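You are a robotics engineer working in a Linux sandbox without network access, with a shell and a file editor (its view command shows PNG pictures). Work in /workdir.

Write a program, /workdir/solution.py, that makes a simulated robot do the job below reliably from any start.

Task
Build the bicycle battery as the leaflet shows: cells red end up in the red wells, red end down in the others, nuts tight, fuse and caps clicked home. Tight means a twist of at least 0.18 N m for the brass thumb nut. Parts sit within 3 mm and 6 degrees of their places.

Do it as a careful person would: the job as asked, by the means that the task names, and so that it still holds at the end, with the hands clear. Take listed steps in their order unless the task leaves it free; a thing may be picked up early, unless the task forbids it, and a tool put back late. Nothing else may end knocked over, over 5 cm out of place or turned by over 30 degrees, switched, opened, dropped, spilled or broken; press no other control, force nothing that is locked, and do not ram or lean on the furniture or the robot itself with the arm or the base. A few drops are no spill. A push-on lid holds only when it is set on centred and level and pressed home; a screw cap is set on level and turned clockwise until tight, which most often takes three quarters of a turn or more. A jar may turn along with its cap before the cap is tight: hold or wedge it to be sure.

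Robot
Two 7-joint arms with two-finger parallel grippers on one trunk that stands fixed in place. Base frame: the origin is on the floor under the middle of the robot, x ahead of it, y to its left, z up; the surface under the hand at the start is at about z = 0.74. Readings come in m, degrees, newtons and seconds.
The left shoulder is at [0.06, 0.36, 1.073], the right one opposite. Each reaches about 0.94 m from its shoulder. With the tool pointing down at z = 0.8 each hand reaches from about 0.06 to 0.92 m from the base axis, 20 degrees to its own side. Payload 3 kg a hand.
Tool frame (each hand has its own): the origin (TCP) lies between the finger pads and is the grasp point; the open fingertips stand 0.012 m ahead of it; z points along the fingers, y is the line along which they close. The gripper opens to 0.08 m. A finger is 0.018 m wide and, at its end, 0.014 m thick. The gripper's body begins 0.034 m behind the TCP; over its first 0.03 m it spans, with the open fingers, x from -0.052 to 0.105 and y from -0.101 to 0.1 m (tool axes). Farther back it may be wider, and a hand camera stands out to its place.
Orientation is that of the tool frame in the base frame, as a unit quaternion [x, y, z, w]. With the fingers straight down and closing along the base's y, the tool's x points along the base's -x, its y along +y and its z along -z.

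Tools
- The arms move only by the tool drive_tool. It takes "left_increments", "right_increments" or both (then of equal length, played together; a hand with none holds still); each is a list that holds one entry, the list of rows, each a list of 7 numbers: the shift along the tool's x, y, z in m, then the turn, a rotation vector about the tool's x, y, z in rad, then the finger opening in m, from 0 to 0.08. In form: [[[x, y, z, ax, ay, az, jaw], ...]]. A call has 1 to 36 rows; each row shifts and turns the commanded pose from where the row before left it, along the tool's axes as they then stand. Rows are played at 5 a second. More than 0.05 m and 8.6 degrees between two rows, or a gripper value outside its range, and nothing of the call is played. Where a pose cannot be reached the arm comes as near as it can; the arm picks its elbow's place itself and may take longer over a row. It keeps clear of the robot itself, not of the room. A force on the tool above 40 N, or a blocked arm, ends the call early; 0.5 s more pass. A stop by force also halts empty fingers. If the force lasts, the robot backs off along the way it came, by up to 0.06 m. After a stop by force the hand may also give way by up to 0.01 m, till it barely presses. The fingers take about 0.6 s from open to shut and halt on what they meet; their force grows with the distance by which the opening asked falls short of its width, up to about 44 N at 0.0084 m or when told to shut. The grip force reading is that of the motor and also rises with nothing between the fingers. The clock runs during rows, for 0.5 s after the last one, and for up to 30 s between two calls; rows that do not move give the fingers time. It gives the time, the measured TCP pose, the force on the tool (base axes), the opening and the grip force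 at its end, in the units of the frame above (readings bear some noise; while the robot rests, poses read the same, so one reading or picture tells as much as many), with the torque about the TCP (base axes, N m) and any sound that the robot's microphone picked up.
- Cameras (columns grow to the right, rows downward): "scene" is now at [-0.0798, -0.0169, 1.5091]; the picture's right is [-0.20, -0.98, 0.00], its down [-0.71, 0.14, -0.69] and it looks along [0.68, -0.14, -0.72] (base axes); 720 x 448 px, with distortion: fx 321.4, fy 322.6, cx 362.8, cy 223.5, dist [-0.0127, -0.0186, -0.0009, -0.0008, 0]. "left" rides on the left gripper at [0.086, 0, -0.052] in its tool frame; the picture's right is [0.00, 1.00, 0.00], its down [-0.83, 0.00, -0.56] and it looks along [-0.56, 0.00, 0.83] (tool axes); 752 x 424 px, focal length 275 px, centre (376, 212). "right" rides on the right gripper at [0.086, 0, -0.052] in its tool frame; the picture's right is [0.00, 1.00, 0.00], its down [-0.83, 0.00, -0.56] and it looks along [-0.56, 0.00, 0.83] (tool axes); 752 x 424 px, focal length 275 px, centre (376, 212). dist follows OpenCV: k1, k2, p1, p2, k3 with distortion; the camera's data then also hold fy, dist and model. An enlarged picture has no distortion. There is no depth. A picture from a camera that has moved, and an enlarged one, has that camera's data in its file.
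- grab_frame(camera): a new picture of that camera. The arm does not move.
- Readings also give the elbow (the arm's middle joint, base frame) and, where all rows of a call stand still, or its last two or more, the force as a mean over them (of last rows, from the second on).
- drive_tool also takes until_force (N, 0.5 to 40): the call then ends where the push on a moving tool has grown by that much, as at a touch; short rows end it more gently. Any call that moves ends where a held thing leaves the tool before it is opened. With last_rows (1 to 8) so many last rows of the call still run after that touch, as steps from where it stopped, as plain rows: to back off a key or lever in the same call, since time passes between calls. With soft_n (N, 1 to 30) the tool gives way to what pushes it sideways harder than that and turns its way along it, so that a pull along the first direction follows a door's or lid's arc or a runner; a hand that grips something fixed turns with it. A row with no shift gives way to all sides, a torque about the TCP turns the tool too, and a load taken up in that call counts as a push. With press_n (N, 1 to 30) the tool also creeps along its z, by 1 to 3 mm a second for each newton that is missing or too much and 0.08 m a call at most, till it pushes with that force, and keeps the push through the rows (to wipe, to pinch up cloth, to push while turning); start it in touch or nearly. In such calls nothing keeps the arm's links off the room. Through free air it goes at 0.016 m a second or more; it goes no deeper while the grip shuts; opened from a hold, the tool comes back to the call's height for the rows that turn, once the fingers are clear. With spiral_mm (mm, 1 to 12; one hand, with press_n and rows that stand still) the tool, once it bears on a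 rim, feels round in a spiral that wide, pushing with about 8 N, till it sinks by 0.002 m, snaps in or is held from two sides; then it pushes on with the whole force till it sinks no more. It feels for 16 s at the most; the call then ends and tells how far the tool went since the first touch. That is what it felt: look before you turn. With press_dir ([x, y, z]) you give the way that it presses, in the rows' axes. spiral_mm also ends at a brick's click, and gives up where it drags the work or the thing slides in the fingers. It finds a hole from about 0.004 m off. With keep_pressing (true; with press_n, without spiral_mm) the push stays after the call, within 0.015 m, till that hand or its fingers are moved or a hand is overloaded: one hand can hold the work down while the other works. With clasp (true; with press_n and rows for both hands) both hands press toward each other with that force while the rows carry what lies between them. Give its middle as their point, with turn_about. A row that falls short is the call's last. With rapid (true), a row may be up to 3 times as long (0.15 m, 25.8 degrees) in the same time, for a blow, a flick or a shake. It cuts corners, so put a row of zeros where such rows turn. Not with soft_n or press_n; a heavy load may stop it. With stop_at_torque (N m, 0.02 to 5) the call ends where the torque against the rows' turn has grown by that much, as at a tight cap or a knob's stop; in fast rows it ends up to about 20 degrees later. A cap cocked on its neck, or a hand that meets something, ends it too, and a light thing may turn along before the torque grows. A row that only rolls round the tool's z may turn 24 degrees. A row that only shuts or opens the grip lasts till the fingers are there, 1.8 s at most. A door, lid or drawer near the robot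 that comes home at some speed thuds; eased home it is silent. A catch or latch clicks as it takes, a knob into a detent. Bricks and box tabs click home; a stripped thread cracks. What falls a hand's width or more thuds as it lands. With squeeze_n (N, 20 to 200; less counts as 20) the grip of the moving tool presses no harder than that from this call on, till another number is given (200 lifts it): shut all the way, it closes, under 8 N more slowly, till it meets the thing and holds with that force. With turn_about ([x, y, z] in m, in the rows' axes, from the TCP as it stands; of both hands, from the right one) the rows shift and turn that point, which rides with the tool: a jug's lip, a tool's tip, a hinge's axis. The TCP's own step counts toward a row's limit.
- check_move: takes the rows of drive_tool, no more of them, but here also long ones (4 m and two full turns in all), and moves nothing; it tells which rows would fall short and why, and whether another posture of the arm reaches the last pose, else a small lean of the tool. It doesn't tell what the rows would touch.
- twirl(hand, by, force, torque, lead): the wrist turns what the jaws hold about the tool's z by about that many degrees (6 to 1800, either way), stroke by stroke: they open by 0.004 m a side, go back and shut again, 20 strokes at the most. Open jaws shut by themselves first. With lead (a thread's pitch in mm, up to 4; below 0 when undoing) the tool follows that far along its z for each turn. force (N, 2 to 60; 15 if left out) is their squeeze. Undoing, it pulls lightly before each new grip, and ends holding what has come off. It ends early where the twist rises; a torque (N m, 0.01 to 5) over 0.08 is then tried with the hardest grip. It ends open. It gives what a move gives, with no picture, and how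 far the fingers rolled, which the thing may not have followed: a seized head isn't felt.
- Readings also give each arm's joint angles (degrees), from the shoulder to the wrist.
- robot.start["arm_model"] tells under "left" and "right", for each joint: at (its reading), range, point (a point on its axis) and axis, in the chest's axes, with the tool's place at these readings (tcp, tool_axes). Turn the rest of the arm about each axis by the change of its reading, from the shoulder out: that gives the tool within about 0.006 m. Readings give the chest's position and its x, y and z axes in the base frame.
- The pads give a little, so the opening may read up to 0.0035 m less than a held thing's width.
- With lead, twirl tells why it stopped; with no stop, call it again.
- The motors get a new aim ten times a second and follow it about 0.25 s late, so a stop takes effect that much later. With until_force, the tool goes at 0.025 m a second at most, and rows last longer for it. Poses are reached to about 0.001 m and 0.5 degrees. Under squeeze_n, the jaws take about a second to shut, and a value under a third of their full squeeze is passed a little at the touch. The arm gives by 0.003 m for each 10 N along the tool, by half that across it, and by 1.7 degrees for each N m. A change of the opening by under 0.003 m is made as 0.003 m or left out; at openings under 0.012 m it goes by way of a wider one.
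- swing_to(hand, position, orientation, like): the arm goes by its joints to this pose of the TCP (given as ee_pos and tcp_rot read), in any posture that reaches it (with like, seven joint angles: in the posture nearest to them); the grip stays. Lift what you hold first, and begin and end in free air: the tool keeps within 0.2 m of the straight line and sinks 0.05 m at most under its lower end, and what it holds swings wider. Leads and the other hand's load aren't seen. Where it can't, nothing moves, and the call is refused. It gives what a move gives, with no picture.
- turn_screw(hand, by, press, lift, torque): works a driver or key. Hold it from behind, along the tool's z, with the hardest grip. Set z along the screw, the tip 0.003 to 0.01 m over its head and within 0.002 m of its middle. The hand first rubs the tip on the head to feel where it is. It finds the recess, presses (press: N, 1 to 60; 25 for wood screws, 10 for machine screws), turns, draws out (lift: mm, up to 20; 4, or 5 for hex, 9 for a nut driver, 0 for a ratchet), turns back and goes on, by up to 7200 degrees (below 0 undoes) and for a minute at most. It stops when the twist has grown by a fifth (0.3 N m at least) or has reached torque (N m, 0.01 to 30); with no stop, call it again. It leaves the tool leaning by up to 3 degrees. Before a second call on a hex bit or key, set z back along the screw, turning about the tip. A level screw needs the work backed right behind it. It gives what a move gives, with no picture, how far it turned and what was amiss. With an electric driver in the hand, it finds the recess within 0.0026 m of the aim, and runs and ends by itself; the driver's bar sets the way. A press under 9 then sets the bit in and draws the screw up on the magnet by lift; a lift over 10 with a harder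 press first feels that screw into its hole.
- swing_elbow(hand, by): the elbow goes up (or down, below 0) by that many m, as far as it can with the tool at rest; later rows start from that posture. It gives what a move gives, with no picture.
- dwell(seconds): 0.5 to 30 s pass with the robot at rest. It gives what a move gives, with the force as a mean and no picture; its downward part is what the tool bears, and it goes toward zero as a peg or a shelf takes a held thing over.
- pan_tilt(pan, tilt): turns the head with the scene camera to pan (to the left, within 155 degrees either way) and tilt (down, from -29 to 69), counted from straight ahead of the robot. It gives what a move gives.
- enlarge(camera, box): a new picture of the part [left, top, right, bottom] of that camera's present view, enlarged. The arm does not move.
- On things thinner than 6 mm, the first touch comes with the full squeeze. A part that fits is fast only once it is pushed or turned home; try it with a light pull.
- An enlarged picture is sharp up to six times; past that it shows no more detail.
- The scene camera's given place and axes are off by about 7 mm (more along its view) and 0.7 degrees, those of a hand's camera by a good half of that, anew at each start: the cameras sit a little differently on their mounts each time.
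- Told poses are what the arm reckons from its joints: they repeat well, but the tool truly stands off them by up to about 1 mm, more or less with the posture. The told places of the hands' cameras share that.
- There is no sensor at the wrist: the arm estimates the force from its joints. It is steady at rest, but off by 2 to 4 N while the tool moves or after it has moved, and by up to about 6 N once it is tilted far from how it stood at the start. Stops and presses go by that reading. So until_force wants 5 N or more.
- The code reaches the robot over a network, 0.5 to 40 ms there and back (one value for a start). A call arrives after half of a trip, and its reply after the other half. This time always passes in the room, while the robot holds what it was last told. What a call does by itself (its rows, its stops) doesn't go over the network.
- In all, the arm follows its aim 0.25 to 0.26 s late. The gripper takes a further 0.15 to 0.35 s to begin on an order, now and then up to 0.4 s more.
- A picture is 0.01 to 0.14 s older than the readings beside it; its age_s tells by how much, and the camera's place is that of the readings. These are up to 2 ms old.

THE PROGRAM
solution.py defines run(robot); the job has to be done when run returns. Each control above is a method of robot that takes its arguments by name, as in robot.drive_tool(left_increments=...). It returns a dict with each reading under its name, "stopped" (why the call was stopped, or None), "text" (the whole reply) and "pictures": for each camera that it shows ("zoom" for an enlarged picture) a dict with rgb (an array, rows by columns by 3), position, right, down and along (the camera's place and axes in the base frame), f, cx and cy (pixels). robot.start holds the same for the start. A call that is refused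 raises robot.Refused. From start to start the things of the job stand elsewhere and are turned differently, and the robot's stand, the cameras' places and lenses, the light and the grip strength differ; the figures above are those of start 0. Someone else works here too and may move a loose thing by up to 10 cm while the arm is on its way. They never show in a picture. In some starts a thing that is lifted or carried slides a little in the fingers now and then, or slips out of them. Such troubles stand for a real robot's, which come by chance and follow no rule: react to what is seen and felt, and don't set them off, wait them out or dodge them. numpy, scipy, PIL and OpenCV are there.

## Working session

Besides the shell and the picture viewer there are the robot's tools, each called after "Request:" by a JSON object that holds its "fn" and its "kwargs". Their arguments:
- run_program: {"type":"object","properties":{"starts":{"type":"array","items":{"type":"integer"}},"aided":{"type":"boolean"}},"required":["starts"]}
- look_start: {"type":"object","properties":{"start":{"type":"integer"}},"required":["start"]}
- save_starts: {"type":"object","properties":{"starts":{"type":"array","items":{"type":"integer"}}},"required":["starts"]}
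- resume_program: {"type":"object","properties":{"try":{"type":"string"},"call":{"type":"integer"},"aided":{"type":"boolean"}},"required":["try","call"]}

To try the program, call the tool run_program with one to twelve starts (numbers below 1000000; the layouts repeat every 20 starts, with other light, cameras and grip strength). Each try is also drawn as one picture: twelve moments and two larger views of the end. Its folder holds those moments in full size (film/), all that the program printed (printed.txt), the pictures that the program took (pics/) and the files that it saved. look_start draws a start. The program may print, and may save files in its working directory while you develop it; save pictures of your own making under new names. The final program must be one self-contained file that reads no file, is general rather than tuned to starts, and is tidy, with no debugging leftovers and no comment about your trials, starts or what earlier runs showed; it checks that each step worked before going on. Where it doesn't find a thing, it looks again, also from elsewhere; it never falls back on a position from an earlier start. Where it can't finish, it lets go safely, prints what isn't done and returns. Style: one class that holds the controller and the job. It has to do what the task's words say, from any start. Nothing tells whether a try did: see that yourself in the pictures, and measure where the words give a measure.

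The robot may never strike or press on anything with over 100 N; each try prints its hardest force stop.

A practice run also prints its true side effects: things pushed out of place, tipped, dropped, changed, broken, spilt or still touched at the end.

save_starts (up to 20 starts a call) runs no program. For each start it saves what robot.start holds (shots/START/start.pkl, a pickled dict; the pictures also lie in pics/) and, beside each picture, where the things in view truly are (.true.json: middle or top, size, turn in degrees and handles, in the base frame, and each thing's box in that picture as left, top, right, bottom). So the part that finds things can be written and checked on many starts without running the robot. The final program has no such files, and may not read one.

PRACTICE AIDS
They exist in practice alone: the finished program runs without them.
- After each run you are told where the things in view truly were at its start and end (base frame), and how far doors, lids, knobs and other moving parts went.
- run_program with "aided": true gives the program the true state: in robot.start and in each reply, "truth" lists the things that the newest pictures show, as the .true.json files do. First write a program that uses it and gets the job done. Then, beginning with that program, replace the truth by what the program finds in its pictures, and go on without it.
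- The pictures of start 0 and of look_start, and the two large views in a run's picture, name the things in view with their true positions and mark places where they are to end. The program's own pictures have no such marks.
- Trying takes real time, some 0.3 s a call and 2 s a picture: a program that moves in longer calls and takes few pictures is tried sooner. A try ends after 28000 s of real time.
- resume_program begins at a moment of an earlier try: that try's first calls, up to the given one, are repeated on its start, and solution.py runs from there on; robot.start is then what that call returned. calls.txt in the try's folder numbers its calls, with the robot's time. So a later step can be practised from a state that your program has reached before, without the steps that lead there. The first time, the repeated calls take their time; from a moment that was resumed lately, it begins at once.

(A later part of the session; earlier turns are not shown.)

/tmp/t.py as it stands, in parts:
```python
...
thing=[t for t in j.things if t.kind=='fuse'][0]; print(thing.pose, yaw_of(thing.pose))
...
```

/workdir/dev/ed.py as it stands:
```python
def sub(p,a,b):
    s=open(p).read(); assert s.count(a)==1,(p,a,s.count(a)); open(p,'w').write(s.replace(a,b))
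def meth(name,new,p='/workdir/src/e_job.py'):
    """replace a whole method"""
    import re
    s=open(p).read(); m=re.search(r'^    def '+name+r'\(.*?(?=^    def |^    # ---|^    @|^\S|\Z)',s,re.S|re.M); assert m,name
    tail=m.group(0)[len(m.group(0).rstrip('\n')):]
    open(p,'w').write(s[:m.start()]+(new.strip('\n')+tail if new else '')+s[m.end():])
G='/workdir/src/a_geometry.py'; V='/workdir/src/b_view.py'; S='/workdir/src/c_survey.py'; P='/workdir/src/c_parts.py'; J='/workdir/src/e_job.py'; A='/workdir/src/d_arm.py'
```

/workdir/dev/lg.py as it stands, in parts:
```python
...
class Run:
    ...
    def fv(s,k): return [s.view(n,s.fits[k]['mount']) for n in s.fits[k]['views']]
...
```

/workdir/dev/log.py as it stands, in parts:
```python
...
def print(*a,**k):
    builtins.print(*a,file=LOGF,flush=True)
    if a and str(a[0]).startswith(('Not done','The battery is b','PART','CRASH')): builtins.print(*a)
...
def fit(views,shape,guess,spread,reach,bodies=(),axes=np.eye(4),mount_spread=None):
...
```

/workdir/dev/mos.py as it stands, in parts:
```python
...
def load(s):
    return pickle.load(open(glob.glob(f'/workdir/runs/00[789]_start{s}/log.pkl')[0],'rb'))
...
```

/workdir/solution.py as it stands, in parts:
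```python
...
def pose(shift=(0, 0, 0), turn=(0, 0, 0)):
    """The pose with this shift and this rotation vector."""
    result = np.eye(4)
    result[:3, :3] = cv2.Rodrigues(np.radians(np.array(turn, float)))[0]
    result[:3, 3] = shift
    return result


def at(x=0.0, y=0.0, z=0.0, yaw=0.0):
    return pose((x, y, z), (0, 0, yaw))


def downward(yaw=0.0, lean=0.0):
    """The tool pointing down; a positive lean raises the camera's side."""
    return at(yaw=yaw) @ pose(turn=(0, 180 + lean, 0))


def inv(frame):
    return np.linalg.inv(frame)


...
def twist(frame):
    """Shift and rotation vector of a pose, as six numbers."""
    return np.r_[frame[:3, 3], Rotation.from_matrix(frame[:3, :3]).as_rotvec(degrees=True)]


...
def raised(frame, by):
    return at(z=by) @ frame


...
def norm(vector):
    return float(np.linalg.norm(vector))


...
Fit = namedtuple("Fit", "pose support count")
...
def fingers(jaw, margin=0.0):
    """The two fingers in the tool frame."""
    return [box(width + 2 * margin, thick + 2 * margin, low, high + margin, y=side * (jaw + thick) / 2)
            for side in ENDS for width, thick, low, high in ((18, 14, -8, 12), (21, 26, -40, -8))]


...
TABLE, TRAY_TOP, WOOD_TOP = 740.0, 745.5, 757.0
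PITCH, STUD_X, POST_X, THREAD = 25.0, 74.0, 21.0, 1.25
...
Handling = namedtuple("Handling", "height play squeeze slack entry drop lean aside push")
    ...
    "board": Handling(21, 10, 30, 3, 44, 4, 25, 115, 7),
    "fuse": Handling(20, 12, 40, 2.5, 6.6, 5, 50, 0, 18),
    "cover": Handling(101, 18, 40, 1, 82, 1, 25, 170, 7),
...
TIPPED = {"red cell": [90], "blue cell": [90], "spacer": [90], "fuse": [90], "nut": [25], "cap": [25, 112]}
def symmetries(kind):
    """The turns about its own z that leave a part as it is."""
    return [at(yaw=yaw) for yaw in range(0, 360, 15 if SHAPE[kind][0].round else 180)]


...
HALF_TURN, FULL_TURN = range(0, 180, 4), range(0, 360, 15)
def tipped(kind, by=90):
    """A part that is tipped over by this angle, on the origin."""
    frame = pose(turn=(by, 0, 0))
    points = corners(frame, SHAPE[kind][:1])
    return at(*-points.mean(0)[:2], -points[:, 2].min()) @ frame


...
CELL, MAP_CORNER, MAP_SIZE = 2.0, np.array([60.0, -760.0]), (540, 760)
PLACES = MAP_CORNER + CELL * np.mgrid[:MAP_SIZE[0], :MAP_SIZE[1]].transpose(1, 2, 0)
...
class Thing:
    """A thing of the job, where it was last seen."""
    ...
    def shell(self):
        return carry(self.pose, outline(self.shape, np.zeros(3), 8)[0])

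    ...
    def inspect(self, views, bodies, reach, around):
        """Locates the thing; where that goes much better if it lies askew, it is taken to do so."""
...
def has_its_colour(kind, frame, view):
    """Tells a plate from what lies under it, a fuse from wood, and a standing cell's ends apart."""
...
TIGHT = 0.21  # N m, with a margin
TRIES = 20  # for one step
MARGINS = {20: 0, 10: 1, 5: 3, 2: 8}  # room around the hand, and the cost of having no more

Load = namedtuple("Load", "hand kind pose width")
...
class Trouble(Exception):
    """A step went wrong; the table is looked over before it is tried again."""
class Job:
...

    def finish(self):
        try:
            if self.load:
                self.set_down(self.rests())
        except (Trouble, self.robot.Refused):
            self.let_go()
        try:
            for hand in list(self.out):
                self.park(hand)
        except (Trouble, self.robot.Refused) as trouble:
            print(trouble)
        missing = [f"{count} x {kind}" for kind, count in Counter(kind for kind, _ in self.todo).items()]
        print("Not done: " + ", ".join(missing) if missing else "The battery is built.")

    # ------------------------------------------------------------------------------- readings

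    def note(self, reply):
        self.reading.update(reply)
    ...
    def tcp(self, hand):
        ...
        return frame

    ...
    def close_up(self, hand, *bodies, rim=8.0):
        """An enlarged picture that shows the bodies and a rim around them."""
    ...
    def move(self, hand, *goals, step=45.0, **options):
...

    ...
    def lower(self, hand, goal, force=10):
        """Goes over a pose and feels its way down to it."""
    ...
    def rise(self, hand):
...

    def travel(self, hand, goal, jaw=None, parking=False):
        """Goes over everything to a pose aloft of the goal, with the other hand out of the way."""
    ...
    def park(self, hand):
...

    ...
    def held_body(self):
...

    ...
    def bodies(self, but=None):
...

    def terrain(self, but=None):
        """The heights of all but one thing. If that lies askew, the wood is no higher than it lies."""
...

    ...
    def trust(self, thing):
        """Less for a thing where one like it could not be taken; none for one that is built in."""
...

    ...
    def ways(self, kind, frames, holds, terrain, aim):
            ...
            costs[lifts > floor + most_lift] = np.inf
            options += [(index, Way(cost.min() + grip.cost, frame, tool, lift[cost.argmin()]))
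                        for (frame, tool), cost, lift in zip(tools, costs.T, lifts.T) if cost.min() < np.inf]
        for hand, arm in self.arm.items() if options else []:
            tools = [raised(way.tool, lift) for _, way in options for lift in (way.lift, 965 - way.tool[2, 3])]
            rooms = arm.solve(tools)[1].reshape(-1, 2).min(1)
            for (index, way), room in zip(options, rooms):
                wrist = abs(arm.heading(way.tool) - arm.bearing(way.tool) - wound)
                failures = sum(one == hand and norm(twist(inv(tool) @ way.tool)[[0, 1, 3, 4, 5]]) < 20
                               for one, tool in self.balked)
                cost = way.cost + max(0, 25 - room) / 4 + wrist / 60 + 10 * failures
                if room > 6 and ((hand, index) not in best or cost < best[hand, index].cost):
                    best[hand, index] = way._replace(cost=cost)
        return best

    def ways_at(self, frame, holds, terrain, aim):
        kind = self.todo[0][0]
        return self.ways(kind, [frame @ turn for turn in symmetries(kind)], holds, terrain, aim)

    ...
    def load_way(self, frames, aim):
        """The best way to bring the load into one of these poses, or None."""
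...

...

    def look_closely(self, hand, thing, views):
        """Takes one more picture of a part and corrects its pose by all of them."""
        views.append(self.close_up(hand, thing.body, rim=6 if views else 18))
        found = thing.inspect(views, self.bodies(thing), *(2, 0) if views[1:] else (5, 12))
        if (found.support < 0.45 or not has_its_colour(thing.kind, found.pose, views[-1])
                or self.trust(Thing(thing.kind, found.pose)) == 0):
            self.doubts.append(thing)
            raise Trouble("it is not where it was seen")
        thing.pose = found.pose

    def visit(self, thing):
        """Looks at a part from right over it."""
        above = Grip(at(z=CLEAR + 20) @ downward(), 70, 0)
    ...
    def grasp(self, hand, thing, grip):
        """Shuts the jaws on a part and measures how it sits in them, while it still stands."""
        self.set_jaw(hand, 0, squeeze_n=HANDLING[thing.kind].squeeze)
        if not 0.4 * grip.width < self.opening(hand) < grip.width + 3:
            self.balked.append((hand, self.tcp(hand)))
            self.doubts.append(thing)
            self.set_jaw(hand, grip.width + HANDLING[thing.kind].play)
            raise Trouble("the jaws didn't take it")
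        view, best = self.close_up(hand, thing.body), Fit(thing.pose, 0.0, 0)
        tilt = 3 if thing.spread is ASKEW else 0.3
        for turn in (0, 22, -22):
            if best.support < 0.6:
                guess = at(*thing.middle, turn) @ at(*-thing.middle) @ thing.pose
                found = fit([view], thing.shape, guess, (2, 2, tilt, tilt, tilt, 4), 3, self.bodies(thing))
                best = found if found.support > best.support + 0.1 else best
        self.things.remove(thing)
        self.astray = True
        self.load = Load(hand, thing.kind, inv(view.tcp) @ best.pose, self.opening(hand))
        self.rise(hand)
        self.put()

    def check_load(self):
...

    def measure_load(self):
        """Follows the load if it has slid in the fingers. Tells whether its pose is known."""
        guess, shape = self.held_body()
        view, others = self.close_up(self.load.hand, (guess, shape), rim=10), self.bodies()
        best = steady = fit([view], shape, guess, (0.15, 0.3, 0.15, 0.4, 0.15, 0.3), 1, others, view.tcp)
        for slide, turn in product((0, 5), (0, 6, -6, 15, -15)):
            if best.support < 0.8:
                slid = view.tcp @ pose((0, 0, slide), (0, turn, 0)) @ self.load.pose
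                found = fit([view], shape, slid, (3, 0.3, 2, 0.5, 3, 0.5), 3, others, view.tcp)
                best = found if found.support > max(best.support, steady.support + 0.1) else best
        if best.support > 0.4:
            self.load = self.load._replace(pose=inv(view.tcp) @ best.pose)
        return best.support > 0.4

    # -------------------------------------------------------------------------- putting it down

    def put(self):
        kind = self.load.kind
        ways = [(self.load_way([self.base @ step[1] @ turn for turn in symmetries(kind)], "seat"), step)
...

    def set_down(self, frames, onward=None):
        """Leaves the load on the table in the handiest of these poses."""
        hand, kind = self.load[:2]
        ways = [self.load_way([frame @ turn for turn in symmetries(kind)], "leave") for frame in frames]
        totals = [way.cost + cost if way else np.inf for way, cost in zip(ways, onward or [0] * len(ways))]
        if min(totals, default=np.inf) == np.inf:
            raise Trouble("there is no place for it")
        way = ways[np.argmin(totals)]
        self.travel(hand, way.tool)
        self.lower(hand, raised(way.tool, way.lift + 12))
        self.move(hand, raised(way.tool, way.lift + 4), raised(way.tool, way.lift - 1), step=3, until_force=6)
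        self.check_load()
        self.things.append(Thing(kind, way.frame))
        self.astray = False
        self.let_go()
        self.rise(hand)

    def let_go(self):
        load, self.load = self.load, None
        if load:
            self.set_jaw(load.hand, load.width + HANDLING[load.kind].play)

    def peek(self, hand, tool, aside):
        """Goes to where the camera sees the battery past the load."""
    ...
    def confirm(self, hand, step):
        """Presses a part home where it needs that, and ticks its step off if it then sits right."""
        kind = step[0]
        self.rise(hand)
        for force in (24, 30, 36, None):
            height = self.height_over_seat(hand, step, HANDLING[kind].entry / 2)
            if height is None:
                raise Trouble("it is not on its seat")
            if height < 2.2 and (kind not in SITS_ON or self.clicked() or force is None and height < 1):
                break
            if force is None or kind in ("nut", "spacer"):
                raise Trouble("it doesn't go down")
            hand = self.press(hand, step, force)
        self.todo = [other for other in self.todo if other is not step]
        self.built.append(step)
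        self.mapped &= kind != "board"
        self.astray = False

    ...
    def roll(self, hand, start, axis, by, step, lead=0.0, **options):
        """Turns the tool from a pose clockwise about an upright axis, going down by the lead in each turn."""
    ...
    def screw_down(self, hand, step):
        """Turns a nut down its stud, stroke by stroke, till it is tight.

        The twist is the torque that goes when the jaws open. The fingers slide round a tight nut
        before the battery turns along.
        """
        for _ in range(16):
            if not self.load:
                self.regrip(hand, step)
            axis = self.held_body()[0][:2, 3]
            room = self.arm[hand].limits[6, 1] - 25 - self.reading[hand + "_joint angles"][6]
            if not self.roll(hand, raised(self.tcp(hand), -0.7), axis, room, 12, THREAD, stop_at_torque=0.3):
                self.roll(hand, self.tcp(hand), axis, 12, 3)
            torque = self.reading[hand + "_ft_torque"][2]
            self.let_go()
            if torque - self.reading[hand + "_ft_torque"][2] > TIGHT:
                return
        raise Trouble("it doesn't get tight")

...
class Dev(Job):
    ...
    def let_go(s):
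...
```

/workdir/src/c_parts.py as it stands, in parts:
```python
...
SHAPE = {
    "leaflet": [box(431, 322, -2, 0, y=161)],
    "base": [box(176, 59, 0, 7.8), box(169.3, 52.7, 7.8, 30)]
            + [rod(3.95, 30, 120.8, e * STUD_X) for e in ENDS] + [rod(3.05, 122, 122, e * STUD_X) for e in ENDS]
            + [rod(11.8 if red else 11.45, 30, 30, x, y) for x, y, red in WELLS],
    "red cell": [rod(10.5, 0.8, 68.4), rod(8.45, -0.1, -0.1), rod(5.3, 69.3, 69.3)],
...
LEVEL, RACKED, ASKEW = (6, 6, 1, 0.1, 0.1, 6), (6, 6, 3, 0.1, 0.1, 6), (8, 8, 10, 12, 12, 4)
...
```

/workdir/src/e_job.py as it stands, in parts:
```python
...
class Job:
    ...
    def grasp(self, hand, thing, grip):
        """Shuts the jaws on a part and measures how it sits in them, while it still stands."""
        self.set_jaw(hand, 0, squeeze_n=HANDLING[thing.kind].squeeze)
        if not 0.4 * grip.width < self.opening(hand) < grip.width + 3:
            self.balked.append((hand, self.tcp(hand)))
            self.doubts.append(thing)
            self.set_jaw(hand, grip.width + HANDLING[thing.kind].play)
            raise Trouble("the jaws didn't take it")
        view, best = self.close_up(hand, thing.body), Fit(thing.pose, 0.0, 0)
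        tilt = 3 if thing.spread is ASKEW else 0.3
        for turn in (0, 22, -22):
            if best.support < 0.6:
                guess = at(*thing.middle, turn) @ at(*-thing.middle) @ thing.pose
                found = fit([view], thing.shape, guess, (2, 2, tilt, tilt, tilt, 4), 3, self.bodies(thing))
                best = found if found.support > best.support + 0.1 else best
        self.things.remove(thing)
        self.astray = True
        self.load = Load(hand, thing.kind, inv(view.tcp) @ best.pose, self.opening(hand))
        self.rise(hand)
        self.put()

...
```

```bash
cd /workdir; cat src/c_survey.py
```

```text
# ------------------------------------------------------------------------------ finding the parts

CELL, MAP_CORNER, MAP_SIZE = 2.0, np.array([60.0, -760.0]), (540, 760)
PLACES = MAP_CORNER + CELL * np.mgrid[:MAP_SIZE[0], :MAP_SIZE[1]].transpose(1, 2, 0)


def in_bounds(points):
    """Whether points lie over the part of the table that is well away from the walls."""
    return (points[..., 0] < 910) & (np.abs(points[..., 1]) < 550)


def map_index(points):
    """The row and column of the table's map under each point."""
    index = np.round((points[..., :2] - MAP_CORNER) / CELL).astype(int)
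    return tuple(np.moveaxis(np.clip(index, 0, np.array(MAP_SIZE) - 1), -1, 0))


class Thing:
    """A thing of the job, where it was last seen."""

    def __init__(self, kind, frame, spread=LEVEL, shape=None, quality=1.0):
        self.kind, self.pose, self.spread, self.quality = kind, frame, spread, quality
        self.shape = shape or SHAPE[kind]

    @property
    def middle(self):
        return corners(self.pose, self.shape[:1]).mean(0)

    @property
    def shell(self):
        return carry(self.pose, outline(self.shape, np.zeros(3), 8)[0])

    @property
    def body(self):
        return self.pose, self.shape

    def is_like(self, other):
        """Whether the other is the same sort of part, in much the same place, along the same line."""
        return (self.kind.split()[-1] == other.kind.split()[-1] and norm(self.middle - other.middle) < 14
                and abs(self.pose[:3, 2] @ other.pose[:3, 2]) > 0.7)

    def locate(self, views, bodies=(), reach=4.0, around=0.0):
        """Fits the thing near its pose. Till it fits well, other slants and places around are tried."""
        slants = [(0, 0), (20, 0), (-20, 0), (0, 9), (0, -9)] if self.spread is ASKEW else [(0, 0)]
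        shifts = [(0, 0, 0)] + (ring(around / 2, 0, 6) + ring(around, 0, 12) if around else [])
        best, top = Fit(self.pose, 0.0, 0), at(z=self.shape[0].high)
        for shift, slant in product(shifts, slants):
            if best.support < 0.8:
                guess = at(*shift) @ self.pose @ top @ pose(turn=(*slant, 0)) @ inv(top)
                best = best_of([best, fit(views, self.shape, guess, self.spread, reach, bodies)])
        return best

    def inspect(self, views, bodies, reach, around):
        """Locates the thing; where that goes much better if it lies askew, it is taken to do so."""
        found = self.locate(views, bodies, reach, around)
        if found.support < 0.75 and self.spread is not ASKEW:
            askew = Thing(self.kind, found.pose, ASKEW).locate(views, bodies, reach, around / 2)
            if askew.support > found.support + 0.15:
                found, self.spread = askew, ASKEW
        return found


def fit_mount(views, base):
    """Corrects the mount in views of the base from several sides. Gives the base's fit in the worst of them."""
    seen = [base.locate([view], around=14) for view in views]
    rows = np.vstack([np.c_[np.eye(2), -view.tcp[:2, :2], one.pose[:2, 3]] * one.support ** 3
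                      for view, one in zip(views, seen)])
    x, y, *shift = np.linalg.lstsq(rows[:, :4], rows[:, 4], rcond=None)[0]
    for view in views:
        view.mount = at(*shift) @ view.mount
    frame = at(x, y, TABLE, yaw_of(best_of(seen).pose))
    for reach in (5, 2):
        frame = fit(views, base.shape, at(*frame[:2, 3], TABLE, yaw_of(frame)), (10, 10, 0.05, 0.05, 0.05, 3), reach,
                    mount_spread=(4, 4, 5, 0.5, 0.5, 0.5)).pose
    return Fit(frame, min(fit([view], base.shape, frame, [0.01] * 6, 0).support for view in views), 0)


def has_its_colour(kind, frame, view):
    """Tells a plate from what lies under it, a fuse from wood, and a standing cell's ends apart."""
    if kind in ("holder", "board"):
        hue, saturation, _ = view.colour(carry(frame, grid((-78, -66, 66, 78), (-18, -10, 10, 18), [10])))
        return saturation > 0.25 and abs(wrap(hue - (30 if kind == "holder" else 140))) < 45
    if kind == "fuse":
        hue, saturation, _ = view.colour(carry(frame, grid(range(-6, 7, 3), [0], (12, 15, 17))))
        return hue + 20 * saturation > 50
    if "cell" in kind and not 30 < tilt_of(frame) < 150:
        upright = tilt_of(frame) < 90
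        hue, saturation, _ = view.colour(carry(frame, ring(9.5, 69.5 if upright else 0.5, 24)))
        return (abs(wrap(hue)) < 35 and saturation > 0.12) == ((kind == "red cell") == upright)
    return True


class TopView:
    """The colours in a wide picture and its enlarged parts, laid out as a map of the table."""

    def __init__(self, views):
        self.views, self.labels, self.layers = views, [], {}
        wide = views[0]
        some = wide.rgb[::4, ::4].reshape(-1, 3)
        green = some[some[:, 1] > np.maximum(some[:, 0], some[:, 2]) + 3]
        gain = TABLE_COLOUR / np.median(green, 0) if len(green) > 100 else 1.0
        for view in views:
            pixels = np.mgrid[4:view.rgb.shape[0]:8, 4:view.rgb.shape[1]:8][::-1].transpose(1, 2, 0)
            same = sample(wide.rgb, (pixels - view.centre) * wide.f / view.f + wide.centre)
            exposure = np.median(same) / max(np.median(sample(view.rgb, pixels)), 1)
            self.labels.append(self.label(view.rgb * np.float32(gain * exposure)))
        self.remove([(wide.tcp, fingers(wide.jaw))])
        green = cv2.morphologyEx(self.shows(TABLE, "table"), cv2.MORPH_OPEN, np.ones((7, 7)))
        patches = [p for p in cv2.findContours(green, cv2.RETR_EXTERNAL, cv2.CHAIN_APPROX_SIMPLE)[0]
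                   if cv2.contourArea(p) > 1000]
        self.table = np.zeros(MAP_SIZE, np.uint8)
        if patches:
            cv2.fillConvexPoly(self.table, cv2.convexHull(np.vstack(patches)), 1)

    @staticmethod
    def label(rgb):
        """For each pixel a bit for each of the COLOURS that it has. Blue comes in thin rings and is widened."""
        hsv = cv2.cvtColor(cv2.GaussianBlur(rgb, (3, 3), 0.7) / 255, cv2.COLOR_RGB2HSV)
        hsv[..., 0] = (hsv[..., 0] + 60) % 360 - 60
        labels = np.zeros(rgb.shape[:2], np.uint16)
        for bit, (name, limits) in enumerate(COLOURS.items()):
            shown = cv2.inRange(hsv, limits[::2], limits[1::2])
            if name not in ("table", "green", "dark"):
                shown[labels & 1 > 0] = 0
            if name == "blue":
                shown = cv2.dilate(shown, np.ones((3, 3)))
            labels[shown > 0] |= 1 << bit
        return labels

    def remove(self, bodies):
        """Takes bodies out of the map, so that nothing else is found in their place."""
        solids = [(frame, p) for frame, shape in bodies for p in shape if p.high > p.low]
        for (view, labels), (frame, p) in product(zip(self.views, self.labels), solids):
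            wider = p._replace(half_x=p.half_x + 2, half_y=p.half_y + 2)
            pixels = view.project(carry(frame, outline([wider], np.zeros(3), 6)[0]))
            cv2.fillConvexPoly(labels, cv2.convexHull(np.clip(pixels, -9999, 9999).astype(np.int32)), 0)
        self.layers = {}

    def shows(self, z, colours):
        """The map of where things at this height have one of the colours."""
        z = 2 * round(z / 2)
        if z not in self.layers:
            self.layers[z] = np.zeros(MAP_SIZE, np.uint16)
            plane = np.array([[0, CELL, MAP_CORNER[0]], [CELL, 0, MAP_CORNER[1]], [0, 0, z], [0, 0, 1]])
            for view, labels in zip(self.views, self.labels):
                lens = np.array([[view.f, 0, view.centre[0]], [0, view.f, view.centre[1]], [0, 0, 1]])
                cv2.warpPerspective(labels, lens @ inv(view.camera)[:3] @ plane, MAP_SIZE[::-1], self.layers[z],
                                    cv2.INTER_NEAREST | cv2.WARP_INVERSE_MAP, cv2.BORDER_TRANSPARENT)
        bits = sum(1 << bit for bit, name in enumerate(COLOURS) if name in colours.split())
        return (self.layers[z] & bits > 0).astype(np.uint8)

    def matches(self, look, within):
        """The poses within an area in which the colours suit a look, the best first, each with its score."""
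        groups = [(colours, carry(look.rest, spots)) for colours, spots in look.spots.items()]
        pad = int(max(np.linalg.norm(spots[:, :2], axis=1).max() for _, spots in groups) / CELL) + 2
        maps = [[np.pad(self.shows(TABLE + z, colours), pad) for z in spots[:, 2]] for colours, spots in groups]
        best, turns = np.zeros(MAP_SIZE, np.float32), np.zeros(MAP_SIZE, np.float32)
        for yaw in look.yaws:
            score = np.float32(self.table & within & (look is LEAFLET or in_bounds(PLACES)))
            for (colours, spots), shown in zip(groups, maps):
                places = np.round(carry(at(yaw=yaw), spots)[:, :2] / CELL).astype(int) + pad
                share = np.float32(1 / len(spots)) * sum(
                    one[i:i + MAP_SIZE[0], j:j + MAP_SIZE[1]] for one, (i, j) in zip(shown, places))
                score *= 1 - share if colours.startswith("no") else share
            score = cv2.GaussianBlur(score, (3, 3), 0.5)
            turns[score > best] = yaw
            best = np.maximum(best, score)
        while best.max() > 0.2:
            i, j = np.unravel_index(best.argmax(), MAP_SIZE)
            yield float(best[i, j]), at(*PLACES[i, j], TABLE, turns[i, j]) @ look.rest
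            cv2.circle(best, (int(j), int(i)), max(6, pad // 2), 0, -1)

    def find(self, look, most, shape=None, within=True):
        """Things that may be there in this look, rated by colours, edges and how steeply they are seen."""
        for score, guess in islice(self.matches(look, within), most + 3):
            thing = Thing(look.kind, guess, look.spread, shape)
            found = thing.locate(self.views[1:] or self.views, reach=0.7 * look.spread[0])
            if found.count < 20 or not self.views[0].inside(self.views[0].project(thing.middle)):
                found = thing.locate(self.views[:1], reach=0.7 * look.spread[0])
            thing.pose = found.pose
            sight = self.views[0].camera[:3, 3] - thing.middle
            thing.quality = look.weight * math.sqrt(score * sight[2] / norm(sight)) * found.support
            yield thing


def choose(seen, wanted, trust, others=()):
    """The likeliest of the things seen, apart from each other, up to the wanted number of each kind."""
    chosen = []
    for thing in sorted(seen, key=lambda t: -t.quality * trust(t)):
        if (thing.quality * trust(thing) > 0.42 and wanted[thing.kind] > 0
                and all(norm((t.middle - thing.middle)[:2]) > 18 for t in [*chosen, *others])):
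            chosen.append(thing)
            wanted[thing.kind] -= 1
    return chosen


def find_things(tops, looks, wanted, trust, shape=None):
    """Finds the wanted things that have these looks, and takes them out of the pictures."""
    chosen = choose([thing for look in looks if wanted[look.kind] > 0 for top in tops
                     for thing in top.find(look, wanted[look.kind], shape)], wanted, trust)
    for top in tops:
        top.remove([thing.body for thing in chosen])
    return chosen


def find_strays(tops, kind, ground):
    """Parts of a kind that may lie askew, or on other things whose heights are given."""
    for level in range(2, 120, 14):
        within = cv2.dilate(np.uint8(ground > TABLE + level - 13), np.ones((9, 9)))
        for look, top in product(sum(LOOKS, []), tops):
            if look.kind == kind and within.any():
                yield from top.find(look._replace(rest=raised(look.rest, level), spread=ASKEW), 0, within=within)


class Terrain:
    """How high things stand over each place of the table."""

    def __init__(self, bodies, wood, lowest_wood):
        self.height, self.widened = np.full(MAP_SIZE, TABLE, np.float32), {}
        self.wood, self.lowest_wood = wood, lowest_wood
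        for frame, shape in bodies:
            rows, columns = map_index(corners(frame, shape))
            cells = np.mgrid[rows.min():rows.max() + 1, columns.min():columns.max() + 1].reshape(2, -1)
            feet = np.c_[PLACES[tuple(cells)], np.full(cells.shape[1], TABLE)]
            tops = TABLE + 400 * cut(frame, shape, feet, feet + (0, 0, 400))
            self.height[tuple(cells)] = np.maximum(self.height[tuple(cells)], tops)

    def bears(self, thing):
        """Whether a thing could rest here: its middle is not inside anything, and it doesn't float."""
        return (self.height[map_index(thing.middle)] < thing.middle[2] + 3
                and self.lift([at(z=-10)], thing.shell, 5)[0] > 0)

    def lift(self, frames, points, margin):
        """For each frame, how far it must rise for its points to be over all that is within the margin."""
        if margin not in self.widened:
            size = 2 * round(margin / CELL) + 1
            disc = cv2.getStructuringElement(cv2.MORPH_ELLIPSE, (size, size))
            wood = np.float32(self.wood * (WOOD_TOP if margin > 2 else self.lowest_wood))
            self.widened[margin] = cv2.dilate(np.maximum(self.height, wood), disc)
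        frames = np.array(frames)
        points = points @ frames[:, :3, :3].transpose(0, 2, 1) + frames[:, None, :3, 3]
        return np.maximum((self.widened[margin][map_index(points)] - points[..., 2]).max(1), 0)
```

```bash
cd /workdir; cp dev/oj.py /tmp/t.py; cat >> /tmp/t.py <<'E'
out=[]
for r in range(103,111):
    R=Run(f'026_start{r}'); last={}
    for k,f in enumerate(R.fits):
        if f['tag']=='inspect' and len(f['views'])==2:
            n=f['views'][-1]
            if n not in last or f['support']>R.fits[last[n]]['support']: last[n]=k
    for n,k in last.items():
        f=R.fits[k]; v=R.fv(k)
        one=fit(v[-1:],f['shape'],f['pose'],[0.5]*6,0.6,f['bodies'])
        kind=[a for a,b in SHAPE.items() if [tuple(p) for p in b]==[tuple(p) for p in f['shape']]][0]
        out.append((round(one.support,2),one.count,round(f['support'],2),kind,r,k))
for o in sorted(out)[:16]: print(o)
print(len(out))
E
python3 /tmp/t.py
```

```text
(0.0, 195, 0.35, 'cap', 104, 370)
(0.07, 438, 0.52, 'board', 110, 263)
(0.59, 155, 0.65, 'fuse', 105, 179)
(0.76, 152, 0.79, 'red cell', 108, 57)
(0.77, 147, 0.81, 'red cell', 103, 42)
(0.77, 148, 0.78, 'red cell', 103, 53)
(0.77, 150, 0.8, 'blue cell', 105, 127)
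(0.77, 155, 0.77, 'red cell', 104, 111)
(0.77, 155, 0.77, 'red cell', 107, 95)
(0.78, 153, 0.74, 'red cell', 110, 70)
(0.78, 155, 0.8, 'red cell', 104, 55)
(0.78, 155, 0.8, 'red cell', 107, 117)
(0.78, 259, 0.77, 'nut', 110, 584)
(0.79, 151, 0.78, 'red cell', 108, 87)
(0.79, 151, 0.8, 'red cell', 108, 47)
(0.79, 151, 0.8, 'red cell', 108, 67)
165
```

```bash
cd /workdir; cat > /tmp/e2.py <<'E'
exec(open('/workdir/dev/ed.py').read())
sub(P,'"fuse": Handling(20, 12, 40, 2.5,','"fuse": Handling(20, 12, 40, 4,')
sub(J,'''                failures = sum(one == hand and norm(twist(inv(tool) @ way.tool)[[0, 1, 3, 4, 5]]) < 20
                               for one, tool in self.balked)
                cost = way.cost + max(0, 25 - room) / 4 + wrist / 60 + 10 * failures
''','''                cost = way.cost + max(0, 25 - room) / 4 + wrist / 60 + self.setbacks(hand, way.tool)
''')
sub(J,'''    def ways_at(self,''','''    def setbacks(self, hand, tool):
        """The cost of a hand's failures at this place, the more so in much the same attitude."""
        return sum(4 + 10 * (norm(twist(inv(other) @ tool)[3:]) < 20)
                   for one, other in self.balked if one == hand and norm((other - tool)[:2, 3]) < 25)

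    def ways_at(self,''')
meth('rests','''
    def free_places(self, kind):
        """A few places on the table, apart from each other, with room for a part."""
        room = CELL * cv2.distanceTransform(np.uint8(self.free & (self.terrain().height <= TABLE)), cv2.DIST_L2, 5)
        size = max(math.hypot(SHAPE[kind][0].half_x, SHAPE[kind][0].half_y), 25)
        merit = np.where(room > size + 12, np.minimum(room - size, 60), -np.inf)
        merit -= np.linalg.norm(PLACES - (480, 0), axis=2) / 6
        places = []
        while merit.max() > -np.inf and len(places) < 4:
            place = PLACES[np.unravel_index(merit.argmax(), MAP_SIZE)]
            places.append(at(*place, TABLE))
            merit[np.linalg.norm(PLACES - place, axis=2) < 110] = -np.inf
        return places

    def rests(self):
        """Poses in which the next part can be left on the table."""
        kind = self.todo[0][0]
        lies = [] if kind == "fuse" else [at(yaw=yaw) for yaw in range(0, 180, 180 if SHAPE[kind][0].round else 45)]
        lies += [at(yaw=yaw) @ tipped(kind, by) for by in TIPPED.get(kind, ()) for yaw in range(0, 360, 45)]
        return [place @ lie for place in self.free_places(kind) for lie in lies]
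''')
meth('set_down','''
    def set_down(self, frames, onward=None):
        """Leaves the load on the table in the handiest of these poses, or else as it hangs from the upright hand."""
        hand, kind, held, _ = self.load
        ways = [self.load_way([frame @ turn for turn in symmetries(kind)], "leave") for frame in frames]
        totals = [way.cost + cost if way else np.inf for way, cost in zip(ways, onward or [0] * len(ways))]
        if min(totals, default=np.inf) < np.inf:
            way = ways[np.argmin(totals)]
        else:
            lie = raised(downward() @ held, -Thing(kind, downward() @ held).shell[:, 2].min())
            frames = [place @ at(yaw=yaw) @ lie for place in self.free_places(kind) for yaw in FULL_TURN]
            way = self.load_way(frames, "leave")
        if way is None:
            raise Trouble("there is no place for it")
        self.travel(hand, way.tool)
        self.lower(hand, raised(way.tool, way.lift + 12))
        self.move(hand, raised(way.tool, way.lift + 4), raised(way.tool, way.lift - 1), step=3, until_force=6)
        self.check_load()
        self.things.append(Thing(kind, way.frame))
        self.astray = False
        self.let_go()
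        self.rise(hand)
''')
meth('finish','''
    def finish(self):
        """Puts down what is still held, takes the hands away and tells how far the job got."""
        with suppress(Trouble, self.robot.Refused):
            if self.load:
                self.set_down(self.rests())
        with suppress(Trouble, self.robot.Refused):
            if self.load:
                tool = self.tcp(self.load.hand)
                self.move(self.load.hand, raised(tool, TABLE - tool[2, 3]), step=5, until_force=6)
                self.let_go()
        for hand in list(self.out):
            with suppress(Trouble, self.robot.Refused):
                self.park(hand)
        missing = [f"{count} x {kind}" for kind, count in Counter(kind for kind, _ in self.todo).items()]
        print("Not done: " + ", ".join(missing) if missing else "The battery is built.")
''')
meth('look_closely','''
    def look_closely(self, hand, thing, views):
        """Takes one more picture of a part and corrects its pose by all of them."""
        views.append(self.close_up(hand, thing.body, rim=6 if views else 18))
        found = thing.inspect(views, self.bodies(thing), *(2, 0) if views[1:] else (5, 12))
        newest = fit(views[-1:], thing.shape, found.pose, [0.5] * 6, 0.6, self.bodies(thing))
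        if (found.support < 0.45 or newest.support < 0.35 or not has_its_colour(thing.kind, found.pose, views[-1])
                or self.trust(Thing(thing.kind, found.pose)) == 0):
            self.doubts.append(thing)
            raise Trouble("it is not where it was seen")
        thing.pose = found.pose
''')
sub(J,'''                best = found if found.support > best.support + 0.1 else best
''','''                best = found if found.support > best.support + 0.1 and found.count > FEW else best
''')
meth('measure_load','''
    def measure_load(self):
        """Follows the load if it has slid in the fingers. Tells whether it is found there, or hidden by them."""
        guess, shape = self.held_body()
        view, others = self.close_up(self.load.hand, (guess, shape), rim=10), self.bodies()
        best = steady = fit([view], shape, guess, (0.15, 0.3, 0.15, 0.4, 0.15, 0.3), 1, others, view.tcp)
        if steady.count < FEW:
            best = steady = Fit(guess, 0.5, 0)
        for slide, turn in product((0, 5), (0, 6, -6, 15, -15)):
            if best.support < 0.8:
                slid = view.tcp @ pose((0, 0, slide), (0, turn, 0)) @ self.load.pose
                found = fit([view], shape, slid, (3, 0.3, 2, 0.5, 3, 0.5), 3, others, view.tcp)
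                if found.support > max(best.support, steady.support + 0.1) and found.count > FEW:
                    best = found
        if best.support > 0.4:
            self.load = self.load._replace(pose=inv(view.tcp) @ best.pose)
        return best.support > 0.4
''')
sub(J,'''TRIES = 20  # for one step
''','''TRIES = 20  # for one step
FEW = 40  # a fit to fewer edge points than this says little
''')
sub(J,'for force in (24, 30, 36, None):','for force in (24, 30, 35, 38, None):')
sub(J,'''            if not self.roll(hand, raised(self.tcp(hand), -0.7), axis, room, 12, THREAD, stop_at_torque=0.3):
                self.roll(hand, self.tcp(hand), axis, 12, 3)
''','''            free = self.roll(hand, raised(self.tcp(hand), -0.7), axis, room, 12, THREAD, stop_at_torque=0.3)
            if not free:
                self.roll(hand, self.tcp(hand), axis, 12, 3)
''')
sub(J,'''            if torque - self.reading[hand + "_ft_torque"][2] > TIGHT:''','''            if not free and torque - self.reading[hand + "_ft_torque"][2] > TIGHT:''')
E
python3 /tmp/e2.py; cp dev/oj.py /tmp/t.py; cat >> /tmp/t.py <<'E'
import collections
st=collections.defaultdict(list)
for r in range(103,111):
    R=Run(f'026_start{r}')
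    for k,f in enumerate(R.fits):
        if f['tag'] in('grasp','measure_load'):
            kind=[a for a,b in SHAPE.items() if [tuple(p) for p in b]==[tuple(p) for p in f['shape']]][0]
            st[kind,f['tag']].append(f['count'])
for k,v in st.items(): print(k,sorted(v)[:6],int(np.median(v)))
E
./mk; python3 /tmp/t.py; grep -c . solution.py; grep -n "DONE nut\|DONE cover" runs/026_start108/log.txt runs/026_start107/log.txt runs/026_start103/log.txt
```

```text
('red cell', 'grasp') [85, 94, 94, 94, 95, 95] 98
('red cell', 'measure_load') [87, 88, 88, 89, 89, 90] 93
('blue cell', 'grasp') [72, 73, 75, 87, 87, 98] 107
('blue cell', 'measure_load') [96, 98, 99, 99, 99, 99] 103
('spacer', 'grasp') [91, 92, 92, 93, 94, 94] 95
('spacer', 'measure_load') [85, 86, 86, 86, 87, 87] 88
('holder', 'grasp') [203, 314, 322, 332, 341, 345] 336
('holder', 'measure_load') [194, 258, 314, 318, 322, 332] 343
('board', 'grasp') [169, 174, 174, 174, 177, 177] 177
('board', 'measure_load') [166, 174, 174, 174, 177, 179] 175
('fuse', 'grasp') [9, 11, 22, 91, 110, 112] 137
('fuse', 'measure_load') [10, 13, 13, 14, 18, 18] 87
('cover', 'grasp') [140, 146, 148, 150, 155, 162] 150
('cover', 'measure_load') [139, 146, 146, 148, 150, 151] 159
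('nut', 'grasp') [162, 164, 167, 172, 173, 176] 179
('nut', 'measure_load') [153, 155, 160, 160, 161, 162] 167
('cap', 'grasp') [103, 103, 103, 104, 104, 104] 104
('cap', 'measure_load') [99, 100, 100, 102, 102, 102] 105
1390
runs/026_start108/log.txt:1286:[950s c552] DONE cover 16 base [738.92  33.28] -84.2
runs/026_start108/log.txt:1373:[1095s c642] DONE nut 17 base [738.67  31.24] -86.3
runs/026_start107/log.txt:465:[764s c466] DONE cover 16 base [536.42  -8.13] -173.1
runs/026_start107/log.txt:699:[1102s c729] DONE nut 17 base [540.14  -7.44] -174.2
runs/026_start107/log.txt:786:[1255s c822] DONE nut 18 base [539.49 -10.64] -177.3
runs/026_start103/log.txt:423:[819s c515] DONE cover 16 base [684.33  63.09] -106.9
runs/026_start103/log.txt:525:[997s c626] DONE nut 17 base [682.44  55.84] -104.2
runs/026_start103/log.txt:1122:[1973s c1403] DONE nut 18 base [664.49  49.82] -95.0
```

```bash
cd /workdir; cat > /tmp/e3.py <<'E'
exec(open('/workdir/dev/ed.py').read())
sub(J,'''        view, best = self.close_up(hand, thing.body), Fit(thing.pose, 0.0, 0)
        tilt = 3 if thing.spread is ASKEW else 0.3
        for turn in (0, 22, -22):
            if best.support < 0.6:
                guess = at(*thing.middle, turn) @ at(*-thing.middle) @ thing.pose
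''','''        view, tilt = self.close_up(hand, thing.body), 3 if thing.spread is ASKEW else 0.3
        aside = (inv(view.tcp) @ thing.pose @ grip.tool)[1, 3]
        best = centred = Fit(at(*-aside * view.tcp[:3, 1]) @ thing.pose, 0.3, 0)
        for turn in (0, 22, -22):
            if best.support < 0.6:
                guess = at(*thing.middle, turn) @ at(*-thing.middle) @ centred.pose
''')
E
python3 /tmp/e3.py; python3 dev/lg.py 026_start108 state 642; ./mk dev/log.py /tmp/state.py; cat mk; cat src/a_geometry.py
```

```text
#!/bin/bash
cd /workdir; cat src/*.py "$@" > solution.py; python3 -m py_compile solution.py
"""Builds the bicycle battery as the leaflet shows it.

Lengths are in mm and angles in degrees. A pose is a 4 x 4 matrix. A part's frame lies in the
middle of its underside, with z up and x along its length.
"""
import math
from collections import Counter, namedtuple
from contextlib import suppress
from itertools import islice, product

import cv2
import numpy as np
from scipy.linalg import block_diag
from scipy.spatial.transform import Rotation

# ---------------------------------------------------------------------------------------- poses


def pose(shift=(0, 0, 0), turn=(0, 0, 0)):
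    """The pose with this shift and this rotation vector."""
    result = np.eye(4)
    result[:3, :3] = cv2.Rodrigues(np.radians(np.array(turn, float)))[0]
    result[:3, 3] = shift
    return result


def at(x=0.0, y=0.0, z=0.0, yaw=0.0):
    return pose((x, y, z), (0, 0, yaw))


def downward(yaw=0.0, lean=0.0):
    """The tool pointing down; a positive lean raises the camera's side."""
    return at(yaw=yaw) @ pose(turn=(0, 180 + lean, 0))


def inv(frame):
    return np.linalg.inv(frame)


def carry(frame, points):
    return np.asarray(points, float) @ frame[:3, :3].T + frame[:3, 3]


def twist(frame):
    """Shift and rotation vector of a pose, as six numbers."""
    return np.r_[frame[:3, 3], Rotation.from_matrix(frame[:3, :3]).as_rotvec(degrees=True)]


def yaw_of(frame):
    return math.degrees(math.atan2(-frame[0, 1], frame[1, 1]))


def tilt_of(frame):
    return math.degrees(math.acos(np.clip(frame[2, 2], -1, 1)))


def slant_of(tool):
    """How far a tool leans from pointing straight down."""
    return 180 - tilt_of(tool)


def raised(frame, by):
    return at(z=by) @ frame


def wrap(angle, period=360.0):
    return (angle + period / 2) % period - period / 2


def norm(vector):
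    return float(np.linalg.norm(vector))


# --------------------------------------------------------------------------------------- shapes

Prism = namedtuple("Prism", "round x y half_x half_y low high")


def box(length, width, low, high, x=0.0, y=0.0):
    """An upright block; with no height, a rectangle drawn on a face."""
    return Prism(False, x, y, length / 2, width / 2, low, high)


def rod(radius, low, high, x=0.0, y=0.0):
    """An upright cylinder; with no height, a circle drawn on a face."""
    return Prism(True, x, y, radius, radius, low, high)


def ring(radius, z, count=8):
    angles = np.linspace(0, 2 * math.pi, count, endpoint=False)
    return [(radius * math.cos(a), radius * math.sin(a), z) for a in angles]


def grid(xs, ys, zs):
    return list(product(xs, ys, zs))


def border(x, y, z):
    """Points along the sides of a rectangle with these half sizes."""
    return grid(np.linspace(-x, x, 7)[1:-1], (-y, y), [z]) + grid((-x, x), np.linspace(-y, y, 5)[1:-1], [z])


def placed(shape, frame):
    """A shape that stands upright and unturned at this place."""
    x, y, z = frame[:3, 3]
    return [p._replace(x=p.x + x, y=p.y + y, low=p.low + z, high=p.high + z) for p in shape]


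def outline(shape, eye, gap):
    """Points on the edges of a shape, about a gap apart, each with the edge's direction."""
    edges = []

    def line(a, b):
        a, b = np.array(a, float), np.array(b, float)
        count = max(2, round(norm(b - a) / gap))
        share = (np.arange(count)[:, None] + 0.5) / count
        edges.append(np.c_[a + share * (b - a), np.tile((b - a) / norm(b - a), (count, 1))])

    for p in shape:
        if p.round:
            angle = np.linspace(0, 2 * math.pi, max(12, round(7 * p.half_x / gap)), endpoint=False)
            cos, sin, zero = np.cos(angle), np.sin(angle), 0 * angle
            for z in {p.low, p.high}:
                edges.append(np.c_[p.x + p.half_x * cos, p.y + p.half_x * sin, z + zero, -sin, cos, zero])
            away = math.hypot(eye[0] - p.x, eye[1] - p.y)
            facing = math.atan2(eye[1] - p.y, eye[0] - p.x)
            sides = [facing + s * math.acos(p.half_x / away) for s in (-1, 1) if away > p.half_x]
            corners = [(p.x + p.half_x * math.cos(a), p.y + p.half_x * math.sin(a)) for a in sides]
        else:
            corners = [(p.x + a * p.half_x, p.y + b * p.half_y) for a, b in ((1, 1), (-1, 1), (-1, -1), (1, -1))]
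            for z in {p.low, p.high}:
                for i in range(4):
                    line((*corners[i - 1], z), (*corners[i], z))
        if p.high > p.low:
            for corner in corners:
                line((*corner, p.low), (*corner, p.high))
    edges = np.vstack(edges)
    return edges[:, :3], edges[:, 3:]


def corners(frame, shape):
    """The corners of the blocks that enclose a shape's prisms."""
    return carry(frame, [(p.x + a * p.half_x, p.y + b * p.half_y, z)
                         for p in shape for a in (-1, 1) for b in (-1, 1) for z in (p.low, p.high)])


def cut(frame, shape, starts, ends, skin=0.0):
    """For straight lines, the share of the way at which each last leaves a shape; 0 if it misses."""
    starts = carry(inv(frame), starts)
    ray = carry(inv(frame), ends) - starts + 1e-9
    result = np.zeros(len(starts))
    for p in shape:
        if p.high - p.low <= 2 * skin:
            continue
        start = starts - (p.x, p.y, (p.low + p.high) / 2)
        half = np.array([p.half_x, p.half_y, (p.high - p.low) / 2]) - skin
        a, b = (-half - start) / ray, (half - start) / ray
        enter, leave = np.maximum(np.minimum(a, b).max(1), 0), np.minimum(np.maximum(a, b).min(1), 1)
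        if p.round:
            square = (ray[:, :2] ** 2).sum(1)
            middle = -(start[:, :2] * ray[:, :2]).sum(1) / square
            reach = middle ** 2 - ((start[:, :2] ** 2).sum(1) - half[0] ** 2) / square
            reach = np.sqrt(np.maximum(reach, 0))
            enter, leave = np.maximum(enter, middle - reach), np.minimum(leave, middle + reach)
        result = np.maximum(result, np.where(enter < leave, leave, 0))
    return result
```

Request:
{"fn": "resume_program", "kwargs": {"try": "026_start108", "call": 642}}

```text
start 108: the program ran to its end; ended at 1321 s after 140 calls; force stops 0; side effects: none; picture: runs/027_start108/film.png
truly, at the start (base frame, m): battery base middle [0.739, 0.034, 0.801], turned -84.0 degrees; lithium cell middle [0.633, 0.21, 0.78], turned -82.0 degrees; lithium cell middle [0.615, 0.347, 0.78], turned -82.0 degrees; lithium cell middle [0.677, 0.262, 0.78], turned -82.0 degrees; lithium cell middle [0.621, 0.301, 0.78], turned -82.0 degrees; lithium cell middle [0.683, 0.217, 0.78], turned -82.0 degrees; lithium cell middle [0.664, 0.354, 0.78], turned -82.0 degrees; lithium cell middle [0.627, 0.256, 0.78], turned -82.0 degrees; lithium cell middle [0.689, 0.171, 0.78], turned -82.0 degrees; lithium cell middle [0.67, 0.308, 0.78], turned -82.0 degrees; lithium cell middle [0.64, 0.164, 0.78], turned -82.0 degrees; cell holder middle [0.529, -0.25, 0.763], turned -90.0 degrees; contact board middle [0.591, 0.003, 0.758], turned -148.0 degrees; battery cover middle [0.84, -0.32, 0.797], turned -4.0 degrees; spacer tube middle [0.613, 0.454, 0.758], turned 97.0 degrees; spacer tube middle [0.445, -0.029, 0.758], turned 87.0 degrees
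truly, at the end (base frame, m): battery base middle [0.742, 0.031, 0.801], turned -87.0 degrees; battery cover middle [0.742, 0.031, 0.805], turned 93.0 degrees; brass thumb nut middle [0.739, 0.105, 0.861], turned -119.0 degrees; brass thumb nut middle [0.746, -0.043, 0.861], turned -75.0 degrees; socket cap middle [0.743, 0.01, 0.862], turned -172.0 degrees; socket cap middle [0.742, 0.052, 0.862], turned -47.0 degrees
The battery is built.
```

```bash
cd /workdir; dev/nuts 027_start108 | cut -c1-400; grep -c "out of reach" runs/027_start108/log.txt
```

```text
[1112s c650] GRASP nut left at [556.88 222.02 746.72] tilt 0 slant 0 grip [ 0.   0.  13.5] q [ 15.  31.   0. 132.  -0.  18.   1.]

[1116s c653] INSERT nut [-74.   0.] cost 2.5 lift 0.0 slant 0 held [ 0.25 -0.08  0.08]
 z874.8 tw-0.22 y-86.3 | z874.3 tw0.02 y-86.3 | z873.1 tw0.05 y-86.4 | z872.0 tw0.03 y-86.5 | z870.8 tw0.10 y-86.8 | z870.0 tw0.01 y-86.8 | z870.3 tw0.11 y-87.7 | STOPz870.0 tw0.15 y-87.4 | STOPz869.0 tw0.35 y-87.4 |
[1254s c739] DONE nut 18 base [742.44  31.22] -87.4
0
```

```bash
cd /workdir; ./mk dev/log.py; df -h /workdir | tail -1; nproc
```

```text
/dev/vda        252G  6.1G   76G   8% /
2
```

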